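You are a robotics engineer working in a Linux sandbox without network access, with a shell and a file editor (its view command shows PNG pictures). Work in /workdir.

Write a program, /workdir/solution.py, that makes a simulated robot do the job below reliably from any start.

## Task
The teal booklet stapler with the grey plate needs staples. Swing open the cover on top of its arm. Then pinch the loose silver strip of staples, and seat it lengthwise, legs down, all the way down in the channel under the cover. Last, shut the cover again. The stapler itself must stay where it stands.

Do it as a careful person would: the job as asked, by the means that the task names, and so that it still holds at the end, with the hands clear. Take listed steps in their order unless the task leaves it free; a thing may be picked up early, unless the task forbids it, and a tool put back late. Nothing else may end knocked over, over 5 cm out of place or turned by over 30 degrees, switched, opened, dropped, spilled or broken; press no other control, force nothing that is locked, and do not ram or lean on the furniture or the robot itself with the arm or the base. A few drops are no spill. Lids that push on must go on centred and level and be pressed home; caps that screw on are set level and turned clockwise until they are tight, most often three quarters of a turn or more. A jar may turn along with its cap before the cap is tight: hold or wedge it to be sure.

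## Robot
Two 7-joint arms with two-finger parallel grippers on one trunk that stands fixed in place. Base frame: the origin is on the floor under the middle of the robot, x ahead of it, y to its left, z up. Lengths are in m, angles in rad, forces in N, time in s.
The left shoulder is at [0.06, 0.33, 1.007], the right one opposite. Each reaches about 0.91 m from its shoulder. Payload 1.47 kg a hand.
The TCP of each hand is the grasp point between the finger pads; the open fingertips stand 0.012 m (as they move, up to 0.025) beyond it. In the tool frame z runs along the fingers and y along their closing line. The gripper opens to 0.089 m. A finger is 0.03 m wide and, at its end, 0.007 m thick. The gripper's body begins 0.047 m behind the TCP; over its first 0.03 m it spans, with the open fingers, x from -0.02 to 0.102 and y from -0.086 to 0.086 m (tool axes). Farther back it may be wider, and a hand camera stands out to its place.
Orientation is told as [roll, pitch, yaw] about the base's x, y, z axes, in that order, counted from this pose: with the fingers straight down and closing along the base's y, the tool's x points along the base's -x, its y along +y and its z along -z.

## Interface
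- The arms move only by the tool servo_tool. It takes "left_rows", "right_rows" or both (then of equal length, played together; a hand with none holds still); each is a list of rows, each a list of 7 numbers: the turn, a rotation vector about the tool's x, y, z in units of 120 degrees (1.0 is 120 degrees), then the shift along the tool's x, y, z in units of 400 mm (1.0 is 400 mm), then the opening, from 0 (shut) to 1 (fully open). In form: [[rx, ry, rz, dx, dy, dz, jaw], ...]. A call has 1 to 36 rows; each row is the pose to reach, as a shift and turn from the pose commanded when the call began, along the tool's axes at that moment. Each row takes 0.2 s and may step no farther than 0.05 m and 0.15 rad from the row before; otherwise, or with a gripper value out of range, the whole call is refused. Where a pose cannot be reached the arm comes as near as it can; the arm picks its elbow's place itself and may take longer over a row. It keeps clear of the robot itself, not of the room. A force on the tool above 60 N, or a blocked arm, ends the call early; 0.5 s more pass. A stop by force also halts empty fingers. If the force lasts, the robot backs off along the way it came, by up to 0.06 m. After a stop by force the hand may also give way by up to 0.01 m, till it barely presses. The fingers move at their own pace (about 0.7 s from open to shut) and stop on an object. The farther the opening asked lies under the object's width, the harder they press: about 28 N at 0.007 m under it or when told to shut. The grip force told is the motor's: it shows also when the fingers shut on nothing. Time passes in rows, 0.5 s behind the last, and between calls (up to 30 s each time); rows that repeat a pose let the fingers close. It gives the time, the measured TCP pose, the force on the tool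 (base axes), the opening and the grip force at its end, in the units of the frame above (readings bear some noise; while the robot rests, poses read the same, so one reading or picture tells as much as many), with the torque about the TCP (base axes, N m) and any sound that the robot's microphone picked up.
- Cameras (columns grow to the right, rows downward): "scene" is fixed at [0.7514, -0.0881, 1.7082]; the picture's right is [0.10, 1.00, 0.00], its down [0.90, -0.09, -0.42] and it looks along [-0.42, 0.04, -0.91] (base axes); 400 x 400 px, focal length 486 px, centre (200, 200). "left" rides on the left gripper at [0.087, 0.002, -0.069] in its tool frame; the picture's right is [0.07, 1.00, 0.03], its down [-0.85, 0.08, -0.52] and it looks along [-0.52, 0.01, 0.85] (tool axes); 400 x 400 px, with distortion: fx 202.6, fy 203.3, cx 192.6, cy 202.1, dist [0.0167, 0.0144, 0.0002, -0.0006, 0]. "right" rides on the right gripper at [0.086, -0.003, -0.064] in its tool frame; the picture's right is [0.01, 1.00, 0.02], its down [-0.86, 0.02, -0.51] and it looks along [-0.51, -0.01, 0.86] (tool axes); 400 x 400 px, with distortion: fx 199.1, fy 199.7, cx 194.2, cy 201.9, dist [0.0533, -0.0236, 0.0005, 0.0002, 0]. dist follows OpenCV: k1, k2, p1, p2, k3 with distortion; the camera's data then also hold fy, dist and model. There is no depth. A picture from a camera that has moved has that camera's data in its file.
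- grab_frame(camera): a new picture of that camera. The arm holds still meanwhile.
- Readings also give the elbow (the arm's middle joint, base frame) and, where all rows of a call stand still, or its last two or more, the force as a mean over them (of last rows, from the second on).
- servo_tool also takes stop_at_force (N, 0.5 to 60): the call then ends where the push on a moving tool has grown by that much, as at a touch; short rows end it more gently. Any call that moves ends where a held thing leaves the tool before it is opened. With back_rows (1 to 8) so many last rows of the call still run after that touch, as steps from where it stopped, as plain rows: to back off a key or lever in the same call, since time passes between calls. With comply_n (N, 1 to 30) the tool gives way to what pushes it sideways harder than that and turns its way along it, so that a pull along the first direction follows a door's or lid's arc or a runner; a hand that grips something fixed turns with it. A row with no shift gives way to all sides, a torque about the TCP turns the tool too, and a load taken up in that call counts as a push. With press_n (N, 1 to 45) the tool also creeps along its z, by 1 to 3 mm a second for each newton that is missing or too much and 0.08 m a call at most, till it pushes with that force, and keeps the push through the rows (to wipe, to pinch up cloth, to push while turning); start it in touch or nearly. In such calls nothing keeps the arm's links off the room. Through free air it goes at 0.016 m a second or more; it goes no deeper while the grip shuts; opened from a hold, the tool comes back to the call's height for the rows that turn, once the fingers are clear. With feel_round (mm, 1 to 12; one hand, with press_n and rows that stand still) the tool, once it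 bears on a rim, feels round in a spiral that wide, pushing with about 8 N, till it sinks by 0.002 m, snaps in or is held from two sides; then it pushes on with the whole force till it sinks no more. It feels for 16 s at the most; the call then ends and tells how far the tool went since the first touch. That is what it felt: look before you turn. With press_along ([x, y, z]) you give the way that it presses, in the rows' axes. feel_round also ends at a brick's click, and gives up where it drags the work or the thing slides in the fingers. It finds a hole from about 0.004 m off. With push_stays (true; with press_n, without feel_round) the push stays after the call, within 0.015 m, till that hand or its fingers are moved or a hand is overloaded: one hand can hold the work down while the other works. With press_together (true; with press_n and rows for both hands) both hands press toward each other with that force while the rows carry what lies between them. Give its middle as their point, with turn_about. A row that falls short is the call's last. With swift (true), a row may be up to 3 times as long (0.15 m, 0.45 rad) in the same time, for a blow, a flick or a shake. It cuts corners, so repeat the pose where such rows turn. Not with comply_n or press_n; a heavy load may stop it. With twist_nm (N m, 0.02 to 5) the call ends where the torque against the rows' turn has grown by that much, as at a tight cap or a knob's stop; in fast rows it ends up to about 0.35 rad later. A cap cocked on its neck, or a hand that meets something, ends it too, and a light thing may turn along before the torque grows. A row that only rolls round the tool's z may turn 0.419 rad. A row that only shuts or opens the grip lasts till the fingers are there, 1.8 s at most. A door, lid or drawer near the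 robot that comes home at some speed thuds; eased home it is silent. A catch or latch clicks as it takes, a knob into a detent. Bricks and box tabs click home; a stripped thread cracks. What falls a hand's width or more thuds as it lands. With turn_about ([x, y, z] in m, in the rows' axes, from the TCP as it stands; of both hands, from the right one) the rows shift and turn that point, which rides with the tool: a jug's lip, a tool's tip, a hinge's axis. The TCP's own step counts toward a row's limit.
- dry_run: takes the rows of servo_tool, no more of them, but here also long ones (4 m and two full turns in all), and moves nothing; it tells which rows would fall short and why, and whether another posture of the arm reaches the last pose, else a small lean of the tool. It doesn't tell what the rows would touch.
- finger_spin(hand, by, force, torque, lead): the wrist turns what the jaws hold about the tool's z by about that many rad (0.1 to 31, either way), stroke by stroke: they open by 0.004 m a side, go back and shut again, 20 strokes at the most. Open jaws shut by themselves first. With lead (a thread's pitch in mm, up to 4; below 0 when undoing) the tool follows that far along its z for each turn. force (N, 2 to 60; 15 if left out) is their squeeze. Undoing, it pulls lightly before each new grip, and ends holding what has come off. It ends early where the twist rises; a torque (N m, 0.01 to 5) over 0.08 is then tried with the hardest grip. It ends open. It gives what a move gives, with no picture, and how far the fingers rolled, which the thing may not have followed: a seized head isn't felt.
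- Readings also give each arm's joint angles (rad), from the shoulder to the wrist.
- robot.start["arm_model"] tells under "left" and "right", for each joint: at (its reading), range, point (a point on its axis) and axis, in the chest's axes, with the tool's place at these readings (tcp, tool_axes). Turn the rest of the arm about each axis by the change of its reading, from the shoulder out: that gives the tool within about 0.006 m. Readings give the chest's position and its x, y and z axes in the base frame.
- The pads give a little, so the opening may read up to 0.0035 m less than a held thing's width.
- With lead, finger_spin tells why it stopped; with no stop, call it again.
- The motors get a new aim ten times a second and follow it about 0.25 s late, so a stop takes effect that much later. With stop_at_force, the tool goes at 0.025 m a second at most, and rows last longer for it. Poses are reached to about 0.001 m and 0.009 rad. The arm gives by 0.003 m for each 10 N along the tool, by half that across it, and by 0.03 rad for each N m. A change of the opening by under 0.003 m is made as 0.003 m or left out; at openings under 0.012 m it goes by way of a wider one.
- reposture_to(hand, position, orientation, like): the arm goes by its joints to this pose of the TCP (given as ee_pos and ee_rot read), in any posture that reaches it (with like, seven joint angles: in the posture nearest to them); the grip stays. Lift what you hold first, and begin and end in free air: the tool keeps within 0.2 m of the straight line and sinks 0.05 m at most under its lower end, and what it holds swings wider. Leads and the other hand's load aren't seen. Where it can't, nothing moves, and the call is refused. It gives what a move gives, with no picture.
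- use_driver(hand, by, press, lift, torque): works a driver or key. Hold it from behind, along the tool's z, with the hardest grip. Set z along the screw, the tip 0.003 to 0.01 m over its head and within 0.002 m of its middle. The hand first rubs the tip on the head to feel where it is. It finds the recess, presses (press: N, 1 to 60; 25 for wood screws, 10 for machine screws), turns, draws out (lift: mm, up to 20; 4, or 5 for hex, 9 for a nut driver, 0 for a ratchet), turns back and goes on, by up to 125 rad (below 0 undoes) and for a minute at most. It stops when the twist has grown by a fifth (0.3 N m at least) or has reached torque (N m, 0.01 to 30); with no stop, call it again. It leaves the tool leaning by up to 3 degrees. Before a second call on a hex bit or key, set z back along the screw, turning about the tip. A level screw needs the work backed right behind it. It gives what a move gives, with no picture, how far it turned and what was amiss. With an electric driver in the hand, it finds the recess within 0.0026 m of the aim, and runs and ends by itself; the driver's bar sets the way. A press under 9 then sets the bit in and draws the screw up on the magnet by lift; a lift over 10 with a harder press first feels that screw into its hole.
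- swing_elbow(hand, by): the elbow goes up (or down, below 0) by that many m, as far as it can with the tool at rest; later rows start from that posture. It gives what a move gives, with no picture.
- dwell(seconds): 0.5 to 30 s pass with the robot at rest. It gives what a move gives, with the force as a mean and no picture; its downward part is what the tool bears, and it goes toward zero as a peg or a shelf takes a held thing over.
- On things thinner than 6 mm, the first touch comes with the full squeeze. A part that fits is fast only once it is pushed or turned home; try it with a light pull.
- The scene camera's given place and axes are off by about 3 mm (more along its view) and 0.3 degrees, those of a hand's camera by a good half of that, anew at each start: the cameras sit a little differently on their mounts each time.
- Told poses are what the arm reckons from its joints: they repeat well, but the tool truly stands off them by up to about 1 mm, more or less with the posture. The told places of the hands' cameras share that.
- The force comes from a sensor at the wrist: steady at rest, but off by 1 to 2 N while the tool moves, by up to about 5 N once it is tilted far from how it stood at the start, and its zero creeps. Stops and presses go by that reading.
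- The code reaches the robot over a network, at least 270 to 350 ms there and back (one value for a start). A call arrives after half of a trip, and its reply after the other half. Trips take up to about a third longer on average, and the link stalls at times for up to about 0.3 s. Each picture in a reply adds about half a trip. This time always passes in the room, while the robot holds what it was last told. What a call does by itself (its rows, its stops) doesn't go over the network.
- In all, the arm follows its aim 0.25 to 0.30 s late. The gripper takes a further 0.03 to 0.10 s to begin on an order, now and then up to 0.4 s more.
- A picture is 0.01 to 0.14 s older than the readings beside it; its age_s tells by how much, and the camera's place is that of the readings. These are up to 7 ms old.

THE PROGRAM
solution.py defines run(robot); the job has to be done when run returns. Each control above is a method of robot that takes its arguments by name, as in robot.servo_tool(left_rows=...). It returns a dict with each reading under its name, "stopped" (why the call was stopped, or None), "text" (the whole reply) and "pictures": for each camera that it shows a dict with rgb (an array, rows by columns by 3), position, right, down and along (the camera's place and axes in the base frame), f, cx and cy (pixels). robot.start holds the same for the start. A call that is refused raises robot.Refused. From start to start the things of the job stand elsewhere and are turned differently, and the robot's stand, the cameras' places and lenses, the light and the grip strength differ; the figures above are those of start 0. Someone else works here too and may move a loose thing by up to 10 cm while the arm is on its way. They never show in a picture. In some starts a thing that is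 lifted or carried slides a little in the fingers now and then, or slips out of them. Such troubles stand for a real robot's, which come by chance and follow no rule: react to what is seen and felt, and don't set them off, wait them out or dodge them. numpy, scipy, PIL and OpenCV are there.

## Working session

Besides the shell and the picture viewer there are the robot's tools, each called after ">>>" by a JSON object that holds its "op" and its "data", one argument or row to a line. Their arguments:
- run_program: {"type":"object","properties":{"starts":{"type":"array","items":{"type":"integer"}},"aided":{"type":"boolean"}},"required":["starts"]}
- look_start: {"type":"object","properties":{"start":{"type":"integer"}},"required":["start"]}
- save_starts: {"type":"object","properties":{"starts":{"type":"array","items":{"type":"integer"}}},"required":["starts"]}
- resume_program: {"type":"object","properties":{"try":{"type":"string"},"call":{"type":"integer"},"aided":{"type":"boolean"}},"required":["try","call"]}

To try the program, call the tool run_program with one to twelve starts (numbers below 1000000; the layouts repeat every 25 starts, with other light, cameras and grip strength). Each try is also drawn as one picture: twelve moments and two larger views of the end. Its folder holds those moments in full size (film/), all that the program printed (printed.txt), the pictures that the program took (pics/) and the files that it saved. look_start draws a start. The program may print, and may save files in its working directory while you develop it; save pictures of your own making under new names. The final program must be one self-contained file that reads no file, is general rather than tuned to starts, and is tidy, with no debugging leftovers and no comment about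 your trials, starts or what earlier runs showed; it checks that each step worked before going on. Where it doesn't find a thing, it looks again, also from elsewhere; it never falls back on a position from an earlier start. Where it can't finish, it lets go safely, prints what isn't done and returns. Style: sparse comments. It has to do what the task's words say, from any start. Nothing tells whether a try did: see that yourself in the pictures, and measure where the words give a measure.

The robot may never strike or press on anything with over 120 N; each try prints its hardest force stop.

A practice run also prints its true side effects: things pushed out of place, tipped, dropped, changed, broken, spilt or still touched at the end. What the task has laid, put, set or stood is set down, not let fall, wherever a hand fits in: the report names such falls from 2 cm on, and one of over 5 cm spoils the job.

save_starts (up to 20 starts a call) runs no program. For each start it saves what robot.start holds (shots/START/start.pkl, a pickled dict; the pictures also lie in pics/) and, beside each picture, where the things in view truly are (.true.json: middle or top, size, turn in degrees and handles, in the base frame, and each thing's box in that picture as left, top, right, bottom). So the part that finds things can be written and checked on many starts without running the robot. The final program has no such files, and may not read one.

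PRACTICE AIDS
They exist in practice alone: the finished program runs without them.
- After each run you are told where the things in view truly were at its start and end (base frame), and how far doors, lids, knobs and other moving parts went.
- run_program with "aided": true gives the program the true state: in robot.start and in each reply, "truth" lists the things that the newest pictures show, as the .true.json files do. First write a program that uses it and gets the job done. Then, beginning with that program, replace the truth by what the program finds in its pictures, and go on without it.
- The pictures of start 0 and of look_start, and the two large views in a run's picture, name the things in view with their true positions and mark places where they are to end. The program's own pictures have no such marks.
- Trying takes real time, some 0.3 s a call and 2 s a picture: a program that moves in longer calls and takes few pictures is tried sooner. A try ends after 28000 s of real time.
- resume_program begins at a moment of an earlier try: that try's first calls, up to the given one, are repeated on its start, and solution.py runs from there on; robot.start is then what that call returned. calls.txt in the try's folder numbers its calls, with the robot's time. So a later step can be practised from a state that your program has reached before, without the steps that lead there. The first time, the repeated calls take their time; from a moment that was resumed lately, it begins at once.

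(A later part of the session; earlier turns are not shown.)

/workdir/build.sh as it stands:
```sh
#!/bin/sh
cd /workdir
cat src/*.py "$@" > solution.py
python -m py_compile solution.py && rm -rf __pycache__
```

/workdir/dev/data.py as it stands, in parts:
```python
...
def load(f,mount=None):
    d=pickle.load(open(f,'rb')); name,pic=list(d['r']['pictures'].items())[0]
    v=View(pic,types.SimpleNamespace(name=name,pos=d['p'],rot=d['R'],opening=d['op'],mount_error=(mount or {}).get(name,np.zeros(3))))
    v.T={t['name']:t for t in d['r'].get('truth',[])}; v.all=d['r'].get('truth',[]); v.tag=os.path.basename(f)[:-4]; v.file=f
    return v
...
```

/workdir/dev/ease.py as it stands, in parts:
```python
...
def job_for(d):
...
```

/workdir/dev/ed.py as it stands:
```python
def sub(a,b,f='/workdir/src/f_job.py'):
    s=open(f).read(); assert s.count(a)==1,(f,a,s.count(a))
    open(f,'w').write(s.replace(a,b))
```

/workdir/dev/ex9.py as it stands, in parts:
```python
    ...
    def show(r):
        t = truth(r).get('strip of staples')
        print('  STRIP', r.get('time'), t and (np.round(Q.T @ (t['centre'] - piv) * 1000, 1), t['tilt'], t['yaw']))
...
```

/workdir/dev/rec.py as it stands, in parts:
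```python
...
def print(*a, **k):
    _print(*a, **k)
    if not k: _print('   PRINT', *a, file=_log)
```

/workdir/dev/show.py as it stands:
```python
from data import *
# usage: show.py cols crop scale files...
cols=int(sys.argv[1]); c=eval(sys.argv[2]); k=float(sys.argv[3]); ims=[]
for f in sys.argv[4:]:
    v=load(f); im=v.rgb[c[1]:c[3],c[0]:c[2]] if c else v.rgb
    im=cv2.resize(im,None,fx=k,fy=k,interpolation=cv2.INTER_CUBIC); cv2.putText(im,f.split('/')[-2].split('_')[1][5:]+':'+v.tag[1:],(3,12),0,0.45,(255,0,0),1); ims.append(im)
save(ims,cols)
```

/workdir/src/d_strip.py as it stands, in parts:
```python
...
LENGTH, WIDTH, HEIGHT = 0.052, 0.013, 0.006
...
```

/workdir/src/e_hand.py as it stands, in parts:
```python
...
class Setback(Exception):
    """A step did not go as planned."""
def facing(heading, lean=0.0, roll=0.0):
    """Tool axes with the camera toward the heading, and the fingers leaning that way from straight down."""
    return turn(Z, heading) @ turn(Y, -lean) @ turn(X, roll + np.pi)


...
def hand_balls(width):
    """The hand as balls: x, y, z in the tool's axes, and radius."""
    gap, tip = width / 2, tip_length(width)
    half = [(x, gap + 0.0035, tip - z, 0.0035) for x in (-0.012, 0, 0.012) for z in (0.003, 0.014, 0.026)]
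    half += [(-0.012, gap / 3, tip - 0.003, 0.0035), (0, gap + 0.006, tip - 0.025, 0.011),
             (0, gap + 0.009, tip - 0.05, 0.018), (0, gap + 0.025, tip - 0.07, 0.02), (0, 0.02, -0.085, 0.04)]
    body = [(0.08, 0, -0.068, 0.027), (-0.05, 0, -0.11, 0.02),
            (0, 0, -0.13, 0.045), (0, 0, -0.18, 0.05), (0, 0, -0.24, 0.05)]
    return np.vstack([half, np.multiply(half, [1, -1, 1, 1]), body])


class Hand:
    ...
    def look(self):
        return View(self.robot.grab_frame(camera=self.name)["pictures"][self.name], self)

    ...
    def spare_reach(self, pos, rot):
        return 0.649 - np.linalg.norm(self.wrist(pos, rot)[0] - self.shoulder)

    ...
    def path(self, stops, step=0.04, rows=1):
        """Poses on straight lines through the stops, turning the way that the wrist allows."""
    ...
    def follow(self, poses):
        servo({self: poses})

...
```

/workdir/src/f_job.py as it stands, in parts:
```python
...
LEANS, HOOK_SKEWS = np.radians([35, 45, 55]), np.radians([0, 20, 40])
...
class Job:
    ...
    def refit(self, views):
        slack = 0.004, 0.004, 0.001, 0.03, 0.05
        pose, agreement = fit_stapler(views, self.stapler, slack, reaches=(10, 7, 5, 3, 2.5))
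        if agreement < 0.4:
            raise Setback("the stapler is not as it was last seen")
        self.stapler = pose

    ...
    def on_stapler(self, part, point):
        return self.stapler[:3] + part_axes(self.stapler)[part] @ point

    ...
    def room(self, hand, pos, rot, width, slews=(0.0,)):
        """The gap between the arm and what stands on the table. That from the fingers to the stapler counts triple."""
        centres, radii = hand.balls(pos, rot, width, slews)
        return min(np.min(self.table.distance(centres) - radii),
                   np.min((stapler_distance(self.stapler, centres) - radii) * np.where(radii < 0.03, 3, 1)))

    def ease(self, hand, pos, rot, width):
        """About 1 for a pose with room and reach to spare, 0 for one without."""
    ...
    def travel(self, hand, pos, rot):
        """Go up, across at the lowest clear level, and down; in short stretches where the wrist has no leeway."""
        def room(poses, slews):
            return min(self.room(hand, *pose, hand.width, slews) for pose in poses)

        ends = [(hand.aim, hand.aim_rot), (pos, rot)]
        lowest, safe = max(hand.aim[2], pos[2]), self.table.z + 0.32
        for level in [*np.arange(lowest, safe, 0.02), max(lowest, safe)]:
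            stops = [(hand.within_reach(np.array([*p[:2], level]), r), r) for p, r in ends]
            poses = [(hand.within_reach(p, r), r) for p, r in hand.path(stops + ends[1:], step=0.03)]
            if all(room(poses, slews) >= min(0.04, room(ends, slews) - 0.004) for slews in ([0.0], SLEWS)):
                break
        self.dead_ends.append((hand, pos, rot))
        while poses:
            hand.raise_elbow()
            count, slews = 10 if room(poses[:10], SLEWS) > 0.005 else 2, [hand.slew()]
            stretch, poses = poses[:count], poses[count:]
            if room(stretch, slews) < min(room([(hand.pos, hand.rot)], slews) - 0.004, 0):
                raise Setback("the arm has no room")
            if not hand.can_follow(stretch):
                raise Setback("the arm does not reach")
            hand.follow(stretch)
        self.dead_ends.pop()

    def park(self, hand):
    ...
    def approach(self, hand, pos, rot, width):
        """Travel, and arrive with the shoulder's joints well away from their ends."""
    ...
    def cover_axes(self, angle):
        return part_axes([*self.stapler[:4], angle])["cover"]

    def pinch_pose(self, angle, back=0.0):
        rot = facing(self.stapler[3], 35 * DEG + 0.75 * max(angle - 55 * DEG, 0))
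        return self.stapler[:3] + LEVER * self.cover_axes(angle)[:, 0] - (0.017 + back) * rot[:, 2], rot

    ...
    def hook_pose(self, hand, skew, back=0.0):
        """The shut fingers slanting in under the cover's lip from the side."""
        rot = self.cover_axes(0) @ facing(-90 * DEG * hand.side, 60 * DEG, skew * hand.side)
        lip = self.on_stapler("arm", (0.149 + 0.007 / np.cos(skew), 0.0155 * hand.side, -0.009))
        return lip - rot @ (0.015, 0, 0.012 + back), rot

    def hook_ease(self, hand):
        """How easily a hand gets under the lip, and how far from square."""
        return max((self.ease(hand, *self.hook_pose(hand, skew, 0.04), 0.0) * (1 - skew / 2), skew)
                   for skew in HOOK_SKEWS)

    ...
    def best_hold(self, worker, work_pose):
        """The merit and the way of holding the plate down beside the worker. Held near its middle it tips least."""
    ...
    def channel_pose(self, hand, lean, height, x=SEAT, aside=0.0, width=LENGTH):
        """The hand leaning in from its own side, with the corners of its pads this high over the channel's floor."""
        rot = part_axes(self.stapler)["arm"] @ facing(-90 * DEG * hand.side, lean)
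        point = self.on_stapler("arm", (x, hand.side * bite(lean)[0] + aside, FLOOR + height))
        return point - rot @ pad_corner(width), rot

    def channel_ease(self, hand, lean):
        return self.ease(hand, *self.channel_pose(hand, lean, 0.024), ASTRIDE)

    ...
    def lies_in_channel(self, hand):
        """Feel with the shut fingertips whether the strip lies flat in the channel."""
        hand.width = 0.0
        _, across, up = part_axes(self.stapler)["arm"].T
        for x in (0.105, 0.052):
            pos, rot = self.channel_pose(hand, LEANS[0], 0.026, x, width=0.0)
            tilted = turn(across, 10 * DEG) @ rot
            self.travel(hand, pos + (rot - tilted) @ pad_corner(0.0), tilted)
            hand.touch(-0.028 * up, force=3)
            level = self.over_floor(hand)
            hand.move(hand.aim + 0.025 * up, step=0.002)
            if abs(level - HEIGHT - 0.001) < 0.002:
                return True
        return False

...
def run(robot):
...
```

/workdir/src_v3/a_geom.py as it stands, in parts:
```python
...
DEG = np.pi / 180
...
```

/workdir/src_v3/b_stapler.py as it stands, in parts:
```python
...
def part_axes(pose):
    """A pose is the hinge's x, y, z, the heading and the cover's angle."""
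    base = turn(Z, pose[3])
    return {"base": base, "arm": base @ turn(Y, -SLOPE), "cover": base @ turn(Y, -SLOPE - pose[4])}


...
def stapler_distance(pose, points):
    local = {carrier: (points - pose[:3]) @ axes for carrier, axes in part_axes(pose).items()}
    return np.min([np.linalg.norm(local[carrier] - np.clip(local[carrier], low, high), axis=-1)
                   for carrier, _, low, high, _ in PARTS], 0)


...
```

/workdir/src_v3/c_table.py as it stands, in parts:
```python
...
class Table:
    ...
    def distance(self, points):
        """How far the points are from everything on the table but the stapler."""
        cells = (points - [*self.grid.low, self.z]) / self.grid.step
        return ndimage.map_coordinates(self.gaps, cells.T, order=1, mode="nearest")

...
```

View /workdir/dev/m.png

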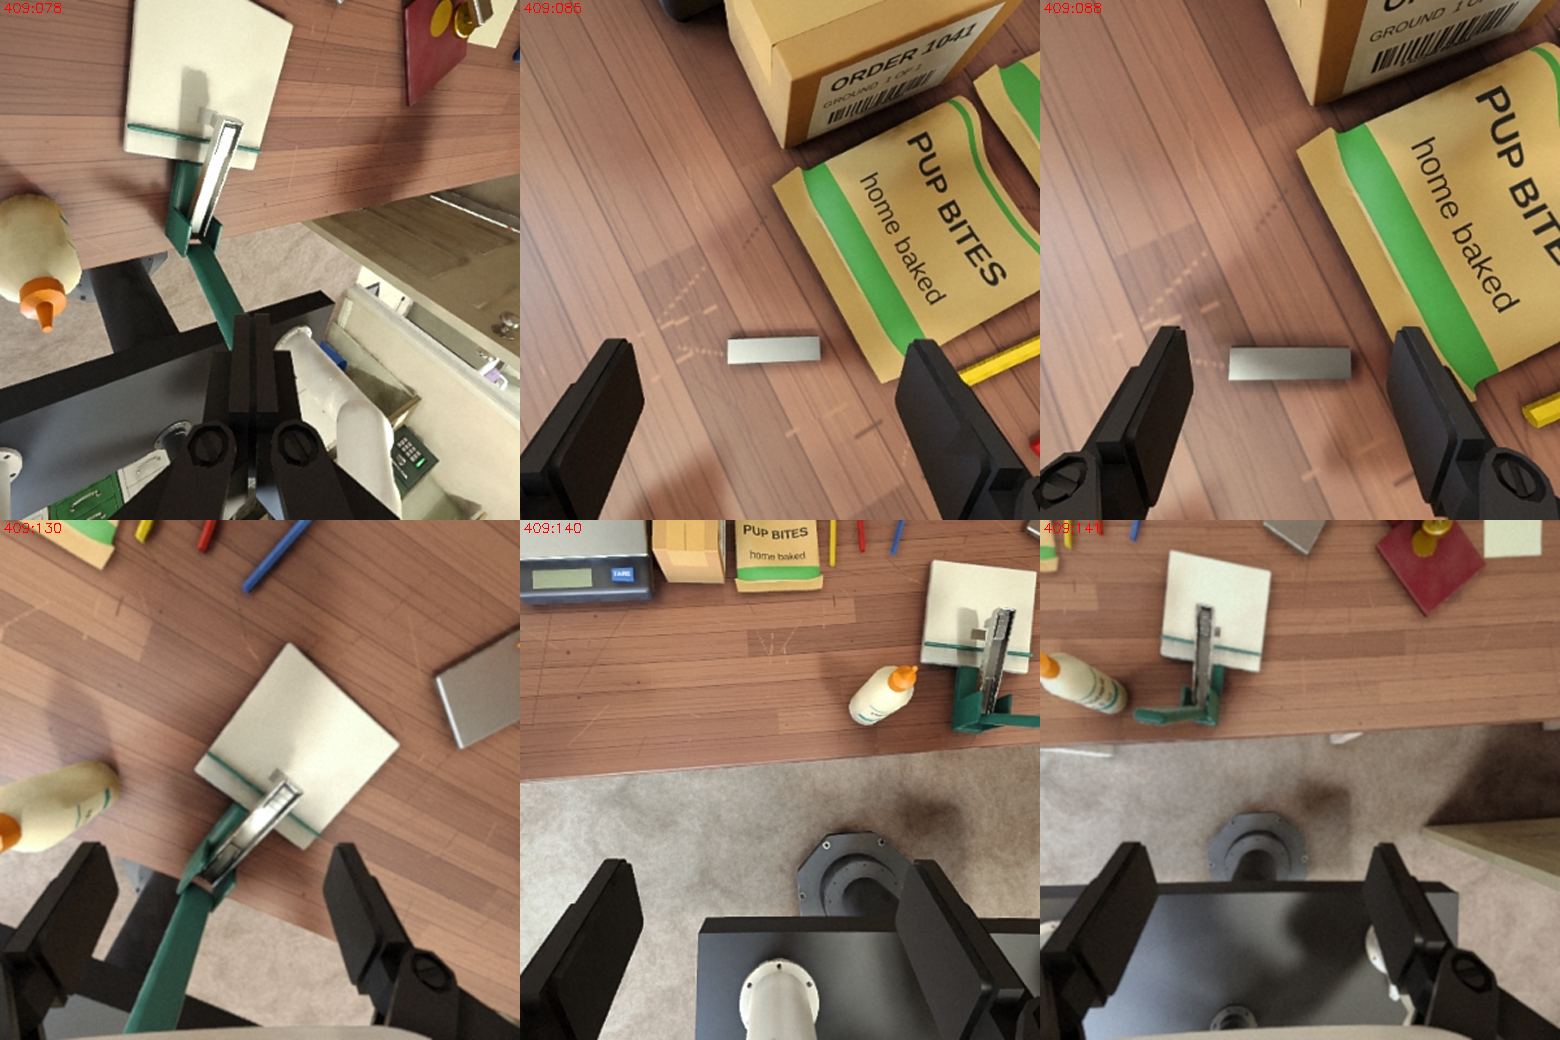

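```bash
cd /workdir && python - <<'E'
import json
d=json.load(open('/workdir/shots/0/pics/000_scene.true.json'))
for k,v in d.items():
    if isinstance(v,list):
        for t in v:
            if isinstance(t,dict) and 'stap' in t.get('name',''): print(t)
E
python - <<'E'
import re,glob,subprocess
fs=[]
for r in ('112_start401','112_start410','112_start414','112_start420'):
    for l in open(f'/workdir/runs/{r}/log.txt'):
        if 'lay_in grab_frame' in l: f=f'/workdir/runs/{r}/v{int(l.split()[0]):03d}.pkl'
    fs.append(f)
subprocess.run(['python','/workdir/dev/show.py','2','(0,180,400,400)','2']+fs)
E
```

```text
{'name': 'stapler cover', 'centre': [0.576, -0.078, 0.885], 'handles': [[0.645, -0.077, 0.919]], 'moves': 'turns', 'axis': [0.01, -1.0, 0.0], 'pivot': [0.507, -0.079, 0.849], 'now': 16.0, 'shut_open': [0.0, 100.0], 'box': [182, 270, 209, 348]}
{'name': 'strip of staples', 'centre': [0.545, 0.081, 0.804], 'size': [0.052, 0.013, 0.006], 'yaw': 35.0, 'tilt': 0, 'foot_top_z': [0.801, 0.807], 'box': [266, 279, 290, 304]}
{'name': 'stapler magazine', 'top': [0.594, -0.078, 0.848], 'size': [0.018, 0.09], 'yaw': 91.0}
{'name': 'stapler arm', 'centre': [0.594, -0.078, 0.848], 'handles': [[0.629, -0.077, 0.878]], 'moves': 'turns', 'axis': [-0.01, 1.0, 0.0], 'pivot': [0.52, -0.078, 0.836], 'now': -0.0, 'shut_open': [0.0, 11.0], 'box': [191, 347, 207, 357]}
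```

View /workdir/dev/m.png

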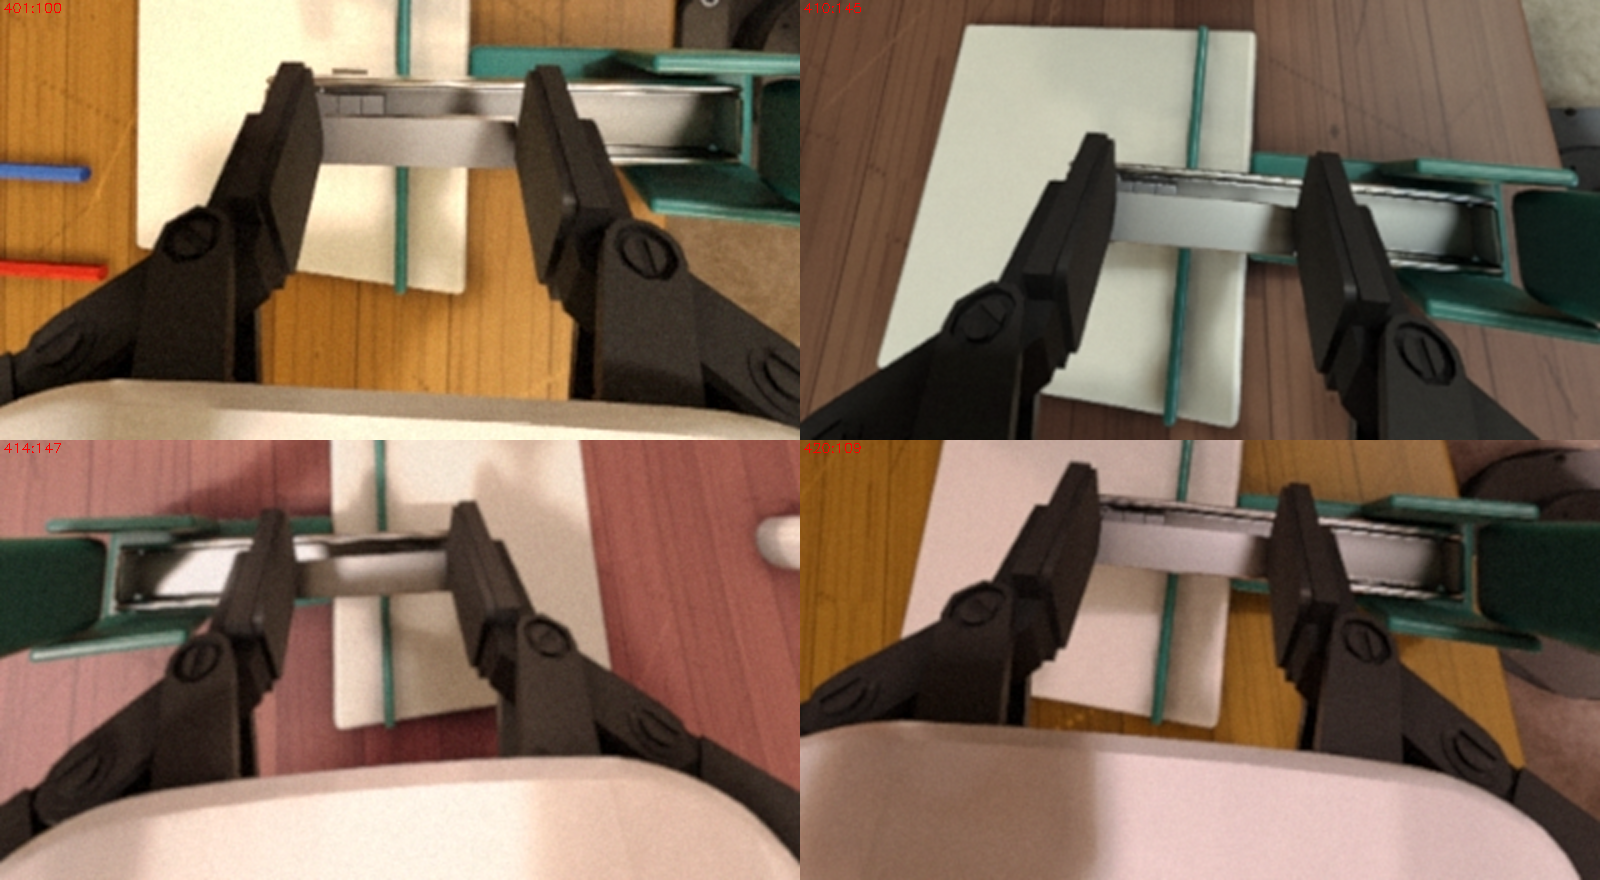

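```bash
cd /workdir/dev && python - <<'E'
from ed import sub
D,E_='/workdir/src/d_strip.py','/workdir/src/e_hand.py'
sub('''             (0, gap + 0.009, tip - 0.05, 0.018), (0, gap + 0.025, tip - 0.07, 0.02), (0, 0.02, -0.085, 0.04)]
''','''             (0, gap + 0.009, tip - 0.05, 0.018), (0, gap + 0.025, tip - 0.07, 0.02), (0, 0.02, -0.085, 0.04),
             (0, 0.04, -0.157, 0.03)]
''',E_)
sub('''        return min(np.min(self.table.distance(centres) - radii),
                   np.min((stapler_distance(self.stapler, centres) - radii) * np.where(radii < 0.03, 3, 1)))
''','''        gaps = stapler_distance(self.stapler, centres) - radii
        return min(np.min(self.table.distance(centres) - radii), np.min(np.where(radii < 0.03, 3 * gaps, gaps - 0.005)))
''')
sub('''            hand.follow(stretch)
        self.dead_ends.pop()
''','''            felt = np.linalg.norm(hand.force)
            hand.follow(stretch)
            if np.linalg.norm(hand.force) > max(felt, 9):
                raise Setback("the hand met something")
        self.dead_ends.pop()
''')
sub('''            if abs(level - HEIGHT - 0.001) < 0.002:
''','''            if abs(level - HEIGHT) < 0.003:
''')
E
cd ..; grep -h -B1 over_floor runs/*/log.txt | grep -A1 lies_in_channel | grep over_floor | awk '{printf "%s ", $2}'; echo; python - <<'E'
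import glob,re
for f in sorted(glob.glob('/workdir/runs/*/log.txt')):
    t0=None; prev=''
    for l in open(f):
        if 'lift_strip/grip' in l: t0=float(l.split()[1][1:]); forced=False
        if 'drop at' in l: t0=None
        if 'left the tool' in l and l[0]!=' ' and t0:
            print(f.split('/')[-2], '%.1f'%(float(l.split()[1][1:])-t0), l.split()[2][-30:], re.search(r'p\[.*?\]',l)[0]); t0=None
E
```

```text
5.7 5.8 0.3 1.0 0.5 0.3 1.3 1.4 0.2 0.2 0.9 0.9 0.4 0.5 1.9 1.1 0.5 0.5 -0.7 -0.2 0.5 0.3 0.5 0.6 0.2 0.1 0.7 0.6 -0.2 0.1 3.3 3.1 0.7 0.7 0.3 0.1 -1.0 -0.8 -0.3 -0.3 0.4 0.8 0.4 0.8 0.3 0.2 0.3 0.9 0.6 0.5 1.3 4.8 
070_start19 5.0 seat_strip/lay_in/travel p[ 601.5 -117.3  913.7]
070_start4 3.9 seat_strip/lay_in/travel p[636.5  89.7 964.6]
070_start6 4.2 seat_strip/lay_in/travel p[570.1 -32.6 908.1]
089_start20 4.1 seat_strip/lay_in/travel p[622.2   9.6 896.2]
092_start19 7.2 seat_strip/lay_in/travel p[ 597.5 -110.2  900.6]
092_start19 8.5 at_strip/set_down/hover/travel p[598.2  31.3 842.1]
092_start19 3.5 seat_strip/lay_in/travel p[604.9  46.4 901.5]
092_start19 15.8 seat_strip/set_down/touch p[641.2  -2.9 843.2]
092_start9 3.7 seat_strip/lay_in/travel p[658.9 297.2 946.7]
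092_start9 4.2 at_strip/set_down/hover/travel p[597.  143.2 970.1]
096_start47 3.5 seat_strip/carry/lay_in/travel p[643.3 144.1 951.6]
096_start9 13.9 seat_strip/carry/lay_in/settle p[590.5  39.5 899.4]
101_start24 3.7 seat_strip/carry/lay_in/travel p[668.3 194.8 898.1]
101_start24 4.0 rip/carry/lay_in/lay_in/travel p[617.9 107.3 894.2]
101_start24 2.0 ip/carry/lift_strip/lift_strip p[601.9 106.9 839.7]
105_start8 5.3 rip/carry/lay_in/lay_in/travel p[557.6   0.6 903. ]
111_start15 0.0 rry/lift_strip/lift_strip/grip p[618.1  78.9 833.2]
111_start18 3.6 set_down/hover/approach/travel p[641.9 184.9 981.7]
111_start22 5.2 rip/carry/lay_in/lay_in/travel p[556.8 -34.3 903.2]
112_start409 14.5 seat_strip/carry/lay_in/travel p[588.8  41.3 922. ]
112_start416 7.3 seat_strip/carry/lay_in/travel p[565.  118.8 901.4]
112_start416 3.8 seat_strip/carry/lay_in/travel p[592.9 119.8 902.1]
```

```bash
cd /workdir/dev && python - <<'E'
from ed import sub
sub('''        hand.width = 0.0
        _, across, up = part_axes(self.stapler)["arm"].T
''','''        self.approach(hand, *self.channel_pose(hand, LEANS[0], 0.04), 0.0)
        self.refit([hand.look()])
        _, across, up = part_axes(self.stapler)["arm"].T
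''')
sub('''            if abs(level - HEIGHT) < 0.003:
''','''            if HEIGHT - 0.0025 < level < HEIGHT + 0.003:
''')
E
cat > ease5.py <<'E'
from ease import *
last={}
for f in sorted(glob.glob('/workdir/runs/*/table.pkl')): last[int(f.split('_start')[1].split('/')[0])%25]=os.path.dirname(f)
for k,d in sorted(last.items()):
    job=job_for(d); out='%2d '%k; job.stapler[4]=0
    out+='hold '+' '.join('%.2f'%job.best_hold(h,job.pinch_pose(0))[0] for h in job.hands)
    out+=' pry'
    for h in job.hands:
        e,s=job.hook_ease(h); out+=' %.2f'%(e*job.best_hold(h,job.hook_pose(h,s))[0])
    job.stapler[4]=96*DEG
    out+=' chan '+' | '.join(' '.join('%.2f'%job.channel_ease(h,l) for l in LEANS) for h in job.hands)
    print(out, 'y %.2f'%job.stapler[1], 'reach',['%.2f'%h.spare_reach(*job.pinch_pose(0)) for h in job.hands])
E
python ease5.py
```

```text
 0 hold 0.87 0.99 pry 0.55 0.00 chan 1.01 1.01 0.99 | 0.68 0.43 0.00 y -0.08 reach ['0.12', '0.21']
 1 hold 0.54 1.01 pry 0.68 0.00 chan 1.01 1.01 1.01 | 0.71 0.27 0.00 y -0.01 reach ['0.21', '0.23']
 2 hold 0.49 1.01 pry 0.81 0.00 chan 1.01 1.01 1.01 | 0.00 0.00 0.00 y -0.04 reach ['0.14', '0.19']
 3 hold 0.99 1.01 pry 1.00 0.73 chan 1.01 1.01 1.01 | 1.01 1.01 0.99 y 0.01 reach ['0.24', '0.23']
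 4 hold 0.62 1.01 pry 0.00 0.51 chan 1.01 0.93 0.59 | 1.01 1.01 1.00 y -0.12 reach ['0.09', '0.23']
 5 hold 0.94 0.90 pry 0.80 0.79 chan 1.01 1.01 1.01 | 1.01 1.01 0.85 y -0.07 reach ['0.09', '0.17']
 6 hold 1.01 0.89 pry 1.02 0.93 chan 1.01 1.01 1.01 | 1.01 1.01 1.01 y -0.15 reach ['0.08', '0.27']
 7 hold 1.01 0.99 pry 0.38 1.00 chan 1.01 1.01 0.80 | 1.01 1.01 1.01 y -0.12 reach ['0.10', '0.23']
 8 hold 0.60 0.99 pry 0.21 0.00 chan 1.01 1.01 0.55 | 0.00 0.00 0.00 y -0.11 reach ['0.10', '0.23']
 9 hold 0.99 1.01 pry 1.00 0.79 chan 0.96 0.87 0.62 | 1.01 1.01 0.92 y 0.05 reach ['0.20', '0.15']
10 hold 1.01 0.99 pry 0.57 0.42 chan 1.01 1.01 0.96 | 1.01 1.01 0.86 y -0.09 reach ['0.12', '0.23']
11 hold 0.49 1.01 pry 0.68 0.69 chan 0.78 1.00 0.97 | 0.00 0.00 0.00 y -0.04 reach ['0.14', '0.19']
12 hold 1.01 1.01 pry 1.02 1.02 chan 1.01 1.01 1.01 | 1.01 0.92 0.87 y 0.01 reach ['0.22', '0.20']
13 hold 1.01 1.01 pry 0.91 1.02 chan 0.95 0.87 0.68 | 1.01 1.01 1.01 y 0.03 reach ['0.23', '0.19']
14 hold 0.99 0.99 pry 0.58 0.00 chan 1.01 1.01 1.01 | 1.01 1.01 0.79 y 0.01 reach ['0.16', '0.15']
15 hold 0.73 0.99 pry 0.00 0.00 chan 1.01 1.01 0.50 | 0.40 0.00 0.00 y -0.03 reach ['0.19', '0.23']
16 hold 0.99 1.01 pry 1.00 1.02 chan 1.01 1.01 1.01 | 1.01 1.01 1.01 y -0.02 reach ['0.20', '0.23']
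17 hold 0.86 0.63 pry 0.31 0.30 chan 0.61 0.00 0.00 | 1.01 1.01 0.68 y -0.08 reach ['0.13', '0.22']
18 hold 1.01 1.01 pry 0.00 1.02 chan 1.01 1.01 0.63 | 1.01 1.01 1.01 y -0.07 reach ['0.13', '0.21']
19 hold 0.61 0.74 pry 0.69 0.00 chan 1.01 1.01 1.01 | 0.00 0.00 0.00 y -0.12 reach ['0.07', '0.20']
20 hold 0.99 0.89 pry 1.00 0.68 chan 1.01 1.01 1.01 | 1.01 1.01 0.89 y -0.13 reach ['0.09', '0.24']
21 hold 1.01 1.01 pry 1.02 1.02 chan 1.01 1.01 1.01 | 0.69 0.51 0.00 y -0.21 reach ['0.05', '0.30']
22 hold 0.00 1.01 pry 0.82 0.00 chan 1.01 1.01 1.01 | 0.62 0.39 0.00 y -0.04 reach ['0.18', '0.24']
23 hold 1.01 0.99 pry 0.75 1.00 chan 1.01 1.01 1.01 | 1.01 1.01 1.01 y -0.10 reach ['0.14', '0.27']
24 hold 0.76 1.01 pry 0.95 1.02 chan 1.01 1.01 1.01 | 1.01 1.01 1.01 y -0.10 reach ['0.09', '0.21']
```

```bash
cd /workdir/dev && python - <<'E'
from ed import sub
sub('(1 - 0.05 * worker.side)','(1 - 0.2 * worker.side)')
E
cat > ease6.py <<'E'
from ease import *
for d in ['111_start15','099_start315','112_start408']:
  job=job_for('/workdir/runs/'+d); job.stapler[4]=0
  for h in job.hands:
    for lean in (60,50):
      out=[]
      for skew in (-20,0,20,40,55):
        rot = job.cover_axes(0) @ facing(-90 * DEG * h.side, lean * DEG, skew*DEG * h.side)
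        lip = job.on_stapler("arm", (0.149 + 0.007 / np.cos(skew*DEG), 0.0155 * h.side, -0.009))
        P=lambda back:(lip - rot @ (0.015, 0, 0.012 + back), rot)
        out.append('%d: %.2f r%d h%.2f'%(skew,job.ease(h,*P(0.04),0.0),1000*job.room(h,*P(0.04),0.0),job.best_hold(h,P(0))[0]))
      print(d,h.name,lean,out)
E
python ease6.py
```

```text
111_start15 left 60 ['-20: 0.94 r32 h0.83', '0: 0.00 r-9 h0.83', '20: 0.00 r-23 h0.83', '40: 0.00 r-8 h0.90', '55: 0.55 r10 h0.90']
111_start15 left 50 ['-20: 1.01 r45 h0.83', '0: 0.50 r7 h0.83', '20: 0.00 r-1 h0.83', '40: 0.33 r19 h0.90', '55: 0.51 r7 h0.90']
111_start15 right 60 ['-20: 0.49 r27 h0.99', '0: 0.00 r-26 h0.99', '20: 0.00 r-44 h0.99', '40: 0.00 r4 h0.99', '55: 0.55 r10 h0.99']
111_start15 right 50 ['-20: 0.58 r35 h0.99', '0: 0.00 r-17 h0.99', '20: 0.00 r-29 h0.99', '40: 0.37 r20 h0.99', '55: 0.51 r7 h0.99']
099_start315 left 60 ['-20: 0.91 r29 h1.01', '0: 0.00 r-8 h1.01', '20: 0.00 r-30 h1.01', '40: 0.00 r-14 h1.01', '55: 0.55 r10 h1.01']
099_start315 left 50 ['-20: 1.01 r46 h1.01', '0: 0.51 r7 h1.01', '20: 0.00 r-11 h1.01', '40: 0.29 r11 h1.01', '55: 0.51 r7 h1.01']
099_start315 right 60 ['-20: 0.55 r34 h0.99', '0: 1.01 r70 h0.99', '20: 1.01 r58 h0.99', '40: 0.94 r39 h0.99', '55: 0.55 r10 h0.99']
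099_start315 right 50 ['-20: 0.69 r65 h0.99', '0: 1.01 r63 h0.99', '20: 0.94 r56 h0.99', '40: 0.50 r38 h0.99', '55: 0.51 r7 h0.99']
112_start408 left 60 ['-20: 0.00 r-29 h0.81', '0: 0.00 r-35 h0.81', '20: 0.28 r23 h0.81', '40: 0.36 r19 h0.90', '55: 0.55 r10 h0.90']
112_start408 left 50 ['-20: 0.00 r4 h0.78', '0: 0.00 r-7 h0.81', '20: 0.32 r24 h0.81', '40: 0.50 r38 h0.90', '55: 0.51 r7 h0.90']
112_start408 right 60 ['-20: 0.00 r-50 h0.99', '0: 0.00 r-18 h0.99', '20: 0.00 r-47 h0.99', '40: 0.00 r-50 h0.99', '55: 0.00 r-50 h0.99']
112_start408 right 50 ['-20: 0.00 r-6 h0.99', '0: 0.00 r-23 h0.99', '20: 0.00 r-50 h0.99', '40: 0.00 r-33 h0.99', '55: 0.00 r-48 h0.99']
```

View /workdir/runs/111_start15/film/00_0s.png

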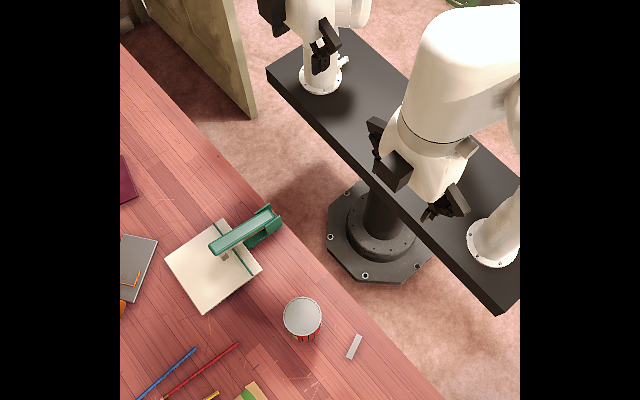

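```bash
cd /workdir && ./build.sh dev/rec.py && awk 'length>120 {print FILENAME": "FNR}' src/*.py
```

```text
(no output)
```

>>> {"op": "run_program", "data": {
  "starts": [409,419,500,502,503,504,507,511,512,513,518,521]
}}

```text
start 409: the program ran to its end; ended at 231 s after 139 calls; force stops 0; side effects: none; picture: runs/113_start409/film.png
truly, at the start (base frame, m): stapler cover middle [0.575, 0.037, 0.868], turned to -0.0 degrees (shut 0.0, open 100.0); strip of staples middle [0.664, 0.309, 0.807], turned -22.0 degrees; stapler magazine top [0.585, 0.035, 0.851], turned 83.0 degrees; bottle of hardener middle [0.525, 0.199, 0.883], turned -50.0 degrees
truly, at the end (base frame, m): stapler cover middle [0.572, 0.038, 0.868], turned to -0.0 degrees (shut 0.0, open 100.0); strip of staples middle [78.423, 25.262, -99.993], turned 174.0 degrees; stapler magazine top [0.582, 0.037, 0.851], turned 84.0 degrees; bottle of hardener middle [0.525, 0.199, 0.883], turned -50.0 degrees
truly, parts that move: stapler cover turns from 0 (shut) to 100 (open) degrees: -0 at the start, -0 to 95.6 on the way, -0 at the end; stapler arm turns from 0 (shut) to 11 (open) degrees: -0 at the start, -0 to 5.1 on the way, -0 at the end; embosser lever turns from 0 (shut) to 20 (open) degrees: -0 at the start, -0 to -0 on the way, -0 at the end; postal scale tare button slides from 0 (shut) to 2 (open) mm: -0 at the start, -0 to -0 on the way, -0 at the end; tag punch lever turns from 0 (shut) to 22 (open) degrees: -0 at the start, -0 to -0 on the way, -0 at the end
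The stapler is loaded and shut.

start 419: the program ran to its end; ended at 237 s after 135 calls; force stops 0; side effects: none; picture: runs/113_start419/film.png
truly, at the start (base frame, m): stapler cover middle [0.586, -0.134, 0.882], turned to 14.5 degrees (shut 0.0, open 100.0); strip of staples middle [0.535, 0.078, 0.802], turned 105.0 degrees; stapler magazine top [0.602, -0.138, 0.846], turned 74.0 degrees; book middle [0.559, -0.395, 0.912], turned -129.0 degrees; stapler arm middle [0.602, -0.138, 0.846], turned to -0.0 degrees (shut 0.0, open 11.0)
truly, at the end (base frame, m): stapler cover middle [0.594, -0.135, 0.863], turned to -0.0 degrees (shut 0.0, open 100.0); strip of staples middle [0.55, -0.121, 0.839], turned -16.0 degrees; stapler magazine top [0.603, -0.138, 0.846], turned 74.0 degrees; book middle [0.559, -0.395, 0.912], turned -129.0 degrees
truly, parts that move: stapler cover turns from 0 (shut) to 100 (open) degrees: 14.5 at the start, -0 to 98.8 on the way, -0 at the end; stapler arm turns from 0 (shut) to 11 (open) degrees: -0 at the start, -0 to 4.6 on the way, -0 at the end; embosser lever turns from 0 (shut) to 20 (open) degrees: -0 at the start, -0 to -0 on the way, -0 at the end; postal scale tare button slides from 0 (shut) to 2 (open) mm: -0 at the start, -0 to -0 on the way, -0 at the end; tag punch lever turns from 0 (shut) to 22 (open) degrees: -0 at the start, -0 to -0 on the way, -0 at the end; bag sealer time dial turns from -90 (shut) to 90 (open) degrees: -90 at the start, -90 to -90 on the way, -90 at the end
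The stapler is loaded and shut.

start 500: the program ran to its end; ended at 283 s after 155 calls; force stops 0; side effects: none; picture: runs/113_start500/film.png
truly, at the start (base frame, m): stapler cover middle [0.576, -0.078, 0.885], turned to 16.0 degrees (shut 0.0, open 100.0); strip of staples middle [0.545, 0.08, 0.804], turned 34.0 degrees; stapler magazine top [0.594, -0.078, 0.848], turned 90.0 degrees; stapler arm middle [0.594, -0.078, 0.848], turned to -0.0 degrees (shut 0.0, open 11.0); book middle [0.593, -0.373, 0.901], turned -178.0 degrees; booklet stapler middle [0.625, -0.078, 0.832], turned 90.0 degrees
truly, at the end (base frame, m): stapler cover middle [0.582, -0.078, 0.865], turned to -0.0 degrees (shut 0.0, open 100.0); strip of staples middle [0.536, -0.077, 0.84], turned 0.0 degrees; stapler magazine top [0.591, -0.078, 0.848], turned 90.0 degrees; book middle [0.593, -0.373, 0.901], turned -178.0 degrees
truly, parts that move: stapler cover turns from 0 (shut) to 100 (open) degrees: 16 at the start, -0 to 100 on the way, -0 at the end; stapler arm turns from 0 (shut) to 11 (open) degrees: -0 at the start, -0 to 10.4 on the way, -0 at the end; embosser lever turns from 0 (shut) to 20 (open) degrees: -0 at the start, -0 to -0 on the way, -0 at the end; postal scale tare button slides from 0 (shut) to 2 (open) mm: -0 at the start, -0 to -0 on the way, -0 at the end; tag punch lever turns from 0 (shut) to 22 (open) degrees: -0 at the start, -0 to -0 on the way, -0 at the end
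The stapler is loaded and shut.

start 502: the program ran to its end; ended at 415 s after 251 calls; force stops 0; side effects: none; picture: runs/113_start502/film.png
truly, at the start (base frame, m): stapler cover middle [0.574, -0.035, 0.883], turned to 17.4 degrees (shut 0.0, open 100.0); strip of staples middle [0.562, 0.23, 0.8], turned -40.0 degrees; stapler magazine top [0.592, -0.032, 0.844], turned 98.0 degrees; stapler arm middle [0.592, -0.032, 0.843], turned to -0.0 degrees (shut 0.0, open 11.0); bottle of craft paint middle [0.64, -0.235, 0.847], turned -174.0 degrees
truly, at the end (base frame, m): stapler cover middle [0.58, -0.033, 0.861], turned to -0.0 degrees (shut 0.0, open 100.0); strip of staples middle [78.102, 26.246, -100.0], turned 7.0 degrees; stapler magazine top [0.589, -0.032, 0.844], turned 98.0 degrees
truly, parts that move: stapler cover turns from 0 (shut) to 100 (open) degrees: 17.4 at the start, -0 to 100 on the way, -0 at the end; stapler arm turns from 0 (shut) to 11 (open) degrees: -0 at the start, -0 to 0.3 on the way, -0 at the end; postal scale tare button slides from 0 (shut) to 2 (open) mm: -0 at the start, -0 to -0 on the way, -0 at the end; tag punch lever turns from 0 (shut) to 22 (open) degrees: -0 at the start, -0 to -0 on the way, -0 at the end; embosser lever turns from 0 (shut) to 20 (open) degrees: -0 at the start, -0 to -0 on the way, -0 at the end
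The strip slipped from the fingers.
The stapler is loaded and shut.

start 503: the program ran to its end; ended at 215 s after 129 calls; force stops 0; side effects: none; picture: runs/113_start503/film.png
truly, at the start (base frame, m): stapler cover middle [0.502, 0.011, 0.869], turned to -0.0 degrees (shut 0.0, open 100.0); strip of staples middle [0.465, 0.22, 0.808], turned 164.0 degrees; stapler magazine top [0.511, 0.012, 0.852], turned 93.0 degrees
truly, at the end (base frame, m): stapler cover middle [0.5, 0.013, 0.869], turned to -0.0 degrees (shut 0.0, open 100.0); strip of staples middle [0.455, 0.012, 0.844], turned -179.0 degrees; stapler magazine top [0.51, 0.013, 0.852], turned 93.0 degrees; tumbler middle [0.555, -0.251, 0.851], turned 178.0 degrees
truly, parts that move: stapler cover turns from 0 (shut) to 100 (open) degrees: -0 at the start, -0 to 96.2 on the way, -0 at the end; stapler arm turns from 0 (shut) to 11 (open) degrees: -0 at the start, -0 to -0 on the way, -0 at the end; embosser lever turns from 0 (shut) to 20 (open) degrees: -0 at the start, -0 to -0 on the way, -0 at the end; tag punch lever turns from 0 (shut) to 22 (open) degrees: -0 at the start, -0 to -0 on the way, -0 at the end; postal scale tare button slides from 0 (shut) to 2 (open) mm: -0 at the start, -0 to -0 on the way, -0 at the end
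The stapler is loaded and shut.

start 504: the program ran to its end; ended at 260 s after 146 calls; force stops 0; side effects: none; picture: runs/113_start504/film.png
truly, at the start (base frame, m): stapler cover middle [0.579, -0.121, 0.873], turned to -0.0 degrees (shut 0.0, open 100.0); strip of staples middle [0.656, 0.19, 0.812], turned -148.0 degrees; stapler magazine top [0.588, -0.121, 0.857], turned 88.0 degrees; stapler arm middle [0.588, -0.121, 0.856], turned to -0.0 degrees (shut 0.0, open 11.0); bottle of craft paint middle [0.582, 0.064, 0.86], turned 105.0 degrees
truly, at the end (base frame, m): stapler cover middle [0.58, -0.12, 0.873], turned to -0.0 degrees (shut 0.0, open 100.0); strip of staples middle [81.304, 13.445, -99.988], turned 178.0 degrees; stapler magazine top [0.59, -0.12, 0.857], turned 88.0 degrees; book middle [0.631, 0.397, 0.92], turned 124.0 degrees
truly, parts that move: stapler cover turns from 0 (shut) to 100 (open) degrees: -0 at the start, -0 to 95.5 on the way, -0 at the end; stapler arm turns from 0 (shut) to 11 (open) degrees: -0 at the start, -0 to -0 on the way, -0 at the end; embosser lever turns from 0 (shut) to 20 (open) degrees: -0 at the start, -0 to -0 on the way, -0 at the end; postal scale tare button slides from 0 (shut) to 2 (open) mm: -0 at the start, -0 to -0 on the way, -0 at the end; tag punch lever turns from 0 (shut) to 22 (open) degrees: -0 at the start, -0 to -0 on the way, -0 at the end
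The stapler is loaded and shut.

start 507: the program ran to its end; ended at 223 s after 133 calls; force stops 0; side effects: none; picture: runs/113_start507/film.png
truly, at the start (base frame, m): stapler cover middle [0.58, -0.116, 0.854], turned to -0.0 degrees (shut 0.0, open 100.0); strip of staples middle [0.805, -0.081, 0.793], turned 126.0 degrees; stapler magazine top [0.589, -0.115, 0.838], turned 93.0 degrees; can of dog food middle [0.627, 0.166, 0.844], turned -99.0 degrees; stapler arm middle [0.589, -0.115, 0.837], turned to -0.0 degrees (shut 0.0, open 11.0)
truly, at the end (base frame, m): stapler cover middle [0.58, -0.116, 0.854], turned to -0.0 degrees (shut 0.0, open 100.0); stapler magazine top [0.59, -0.115, 0.838], turned 93.0 degrees
truly, parts that move: stapler cover turns from 0 (shut) to 100 (open) degrees: -0 at the start, -0 to 97 on the way, -0 at the end; stapler arm turns from 0 (shut) to 11 (open) degrees: -0 at the start, -0 to -0 on the way, -0 at the end; postal scale tare button slides from 0 (shut) to 2 (open) mm: -0 at the start, -0 to -0 on the way, -0 at the end; embosser lever turns from 0 (shut) to 20 (open) degrees: -0 at the start, -0 to -0 on the way, -0 at the end; tag punch lever turns from 0 (shut) to 22 (open) degrees: -0 at the start, -0 to -0 on the way, -0 at the end; bag sealer time dial turns from -90 (shut) to 90 (open) degrees: -90 at the start, -90 to -90 on the way, -90 at the end
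The stapler is loaded and shut.

start 511: the program ran to its end; ended at 251 s after 147 calls; force stops 0; side effects: none; picture: runs/113_start511/film.png
truly, at the start (base frame, m): stapler cover middle [0.58, -0.014, 0.864], turned to -0.0 degrees (shut 0.0, open 100.0); strip of staples middle [0.526, 0.299, 0.803], turned -11.0 degrees; stapler magazine top [0.589, -0.011, 0.848], turned 110.0 degrees; stapler arm middle [0.589, -0.011, 0.847], turned to -0.0 degrees (shut 0.0, open 11.0)
truly, at the end (base frame, m): stapler cover middle [0.579, -0.013, 0.864], turned to -0.0 degrees (shut 0.0, open 100.0); strip of staples middle [78.031, 26.486, -99.997], turned -160.0 degrees; stapler magazine top [0.588, -0.01, 0.848], turned 109.0 degrees
truly, parts that move: stapler cover turns from 0 (shut) to 100 (open) degrees: -0 at the start, -0 to 96.2 on the way, -0 at the end; stapler arm turns from 0 (shut) to 11 (open) degrees: -0 at the start, -0 to 1.6 on the way, -0 at the end; postal scale tare button slides from 0 (shut) to 2 (open) mm: -0 at the start, -0 to -0 on the way, -0 at the end; tag punch lever turns from 0 (shut) to 22 (open) degrees: -0 at the start, -0 to -0 on the way, -0 at the end; embosser lever turns from 0 (shut) to 20 (open) degrees: -0 at the start, -0 to -0 on the way, -0 at the end
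The stapler is loaded and shut.

start 512: the program ran to its end; ended at 263 s after 152 calls; force stops 0; side effects: none; picture: runs/113_start512/film.png
truly, at the start (base frame, m): stapler cover middle [0.519, -0.014, 0.88], turned to 11.3 degrees (shut 0.0, open 100.0); strip of staples middle [0.728, -0.127, 0.804], turned -99.0 degrees; stapler magazine top [0.533, -0.019, 0.848], turned 69.0 degrees; stapler arm middle [0.533, -0.019, 0.848], turned to -0.0 degrees (shut 0.0, open 11.0); booklet stapler middle [0.562, -0.03, 0.832], turned 69.0 degrees
truly, at the end (base frame, m): stapler cover middle [0.524, -0.016, 0.865], turned to -0.0 degrees (shut 0.0, open 100.0); stapler magazine top [0.533, -0.019, 0.848], turned 69.0 degrees
truly, parts that move: stapler cover turns from 0 (shut) to 100 (open) degrees: 11.3 at the start, 0 to 96.9 on the way, -0 at the end; stapler arm turns from 0 (shut) to 11 (open) degrees: -0 at the start, -0 to -0 on the way, -0 at the end; embosser lever turns from 0 (shut) to 20 (open) degrees: -0 at the start, -0 to -0 on the way, -0 at the end; tag punch lever turns from 0 (shut) to 22 (open) degrees: -0 at the start, -0 to -0 on the way, -0 at the end; postal scale tare button slides from 0 (shut) to 2 (open) mm: -0 at the start, -0 to -0 on the way, -0 at the end
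The stapler is loaded and shut.

start 513: the program ran to its end; ended at 226 s after 129 calls; force stops 0; side effects: none; picture: runs/113_start513/film.png
truly, at the start (base frame, m): stapler cover middle [0.528, 0.032, 0.884], turned to 15.4 degrees (shut 0.0, open 100.0); strip of staples middle [0.607, 0.326, 0.803], turned -89.0 degrees; stapler magazine top [0.545, 0.033, 0.847], turned 92.0 degrees; bottle of craft paint middle [0.483, 0.249, 0.848], turned 151.0 degrees; book middle [0.477, 0.514, 0.901], turned 100.0 degrees; stapler arm middle [0.545, 0.033, 0.847], turned to -0.0 degrees (shut 0.0, open 11.0)
truly, at the end (base frame, m): stapler cover middle [0.535, 0.033, 0.864], turned to -0.0 degrees (shut 0.0, open 100.0); strip of staples middle [78.265, 25.572, -99.997], turned -178.0 degrees; stapler magazine top [0.544, 0.033, 0.847], turned 92.0 degrees; book middle [0.477, 0.514, 0.901], turned 100.0 degrees; bottle of craft paint middle [0.483, 0.249, 0.848], turned 151.0 degrees
truly, parts that move: stapler cover turns from 0 (shut) to 100 (open) degrees: 15.4 at the start, -0 to 96 on the way, -0 at the end; stapler arm turns from 0 (shut) to 11 (open) degrees: -0 at the start, -0 to 5 on the way, -0 at the end; embosser lever turns from 0 (shut) to 20 (open) degrees: -0 at the start, -0 to -0 on the way, -0 at the end; postal scale tare button slides from 0 (shut) to 2 (open) mm: -0 at the start, -0 to -0 on the way, -0 at the end; tag punch lever turns from 0 (shut) to 22 (open) degrees: -0 at the start, -0 to -0 on the way, -0 at the end
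The stapler is loaded and shut.

start 518: the program ran to its end; ended at 225 s after 133 calls; force stops 0; side effects: none; picture: runs/113_start518/film.png
truly, at the start (base frame, m): stapler cover middle [0.573, -0.08, 0.887], turned to 12.2 degrees (shut 0.0, open 100.0); strip of staples middle [0.704, 0.177, 0.81], turned 16.0 degrees; stapler magazine top [0.588, -0.082, 0.854], turned 82.0 degrees; stapler arm middle [0.588, -0.082, 0.854], turned to -0.0 degrees (shut 0.0, open 11.0)
truly, at the end (base frame, m): stapler cover middle [0.578, -0.081, 0.871], turned to -0.0 degrees (shut 0.0, open 100.0); strip of staples middle [80.974, 15.266, -99.99], turned -8.0 degrees; stapler magazine top [0.588, -0.082, 0.854], turned 82.0 degrees
truly, parts that move: stapler cover turns from 0 (shut) to 100 (open) degrees: 12.2 at the start, -0 to 95.7 on the way, -0 at the end; stapler arm turns from 0 (shut) to 11 (open) degrees: -0 at the start, -0 to 1.9 on the way, -0 at the end; embosser lever turns from 0 (shut) to 20 (open) degrees: -0 at the start, -0 to -0 on the way, -0 at the end; postal scale tare button slides from 0 (shut) to 2 (open) mm: -0 at the start, -0 to -0 on the way, -0 at the end; tag punch lever turns from 0 (shut) to 22 (open) degrees: -0 at the start, -0 to -0 on the way, -0 at the end
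The stapler is loaded and shut.

start 521: the program ran to its end; ended at 231 s after 136 calls; force stops 0; side effects: none; picture: runs/113_start521/film.png
truly, at the start (base frame, m): stapler cover middle [0.537, -0.201, 0.876], turned to 8.4 degrees (shut 0.0, open 100.0); strip of staples middle [0.706, 0.11, 0.804], turned 176.0 degrees; stapler magazine top [0.55, -0.2, 0.849], turned 97.0 degrees; stapler arm middle [0.55, -0.2, 0.848], turned to -0.0 degrees (shut 0.0, open 11.0)
truly, at the end (base frame, m): stapler cover middle [0.54, -0.201, 0.865], turned to -0.0 degrees (shut 0.0, open 100.0); stapler magazine top [0.55, -0.2, 0.849], turned 97.0 degrees; bottle of craft paint middle [0.481, -0.416, 0.85], turned -106.0 degrees; mug middle [0.59, 0.302, 0.849], turned 0.0 degrees; stapler arm middle [0.55, -0.2, 0.848], turned to -0.0 degrees (shut 0.0, open 11.0)
truly, parts that move: stapler cover turns from 0 (shut) to 100 (open) degrees: 8.4 at the start, -0 to 94.2 on the way, -0 at the end; stapler arm turns from 0 (shut) to 11 (open) degrees: -0 at the start, -0 to -0 on the way, -0 at the end; embosser lever turns from 0 (shut) to 20 (open) degrees: -0 at the start, -0 to -0 on the way, -0 at the end; postal scale tare button slides from 0 (shut) to 2 (open) mm: -0 at the start, -0 to -0 on the way, -0 at the end; tag punch lever turns from 0 (shut) to 22 (open) degrees: -0 at the start, -0 to -0 on the way, -0 at the end; sharpener shavings drawer slides from 0 (shut) to 70 (open) mm: 0 at the start, 0 to 0 on the way, 0 at the end
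The stapler is loaded and shut.
```

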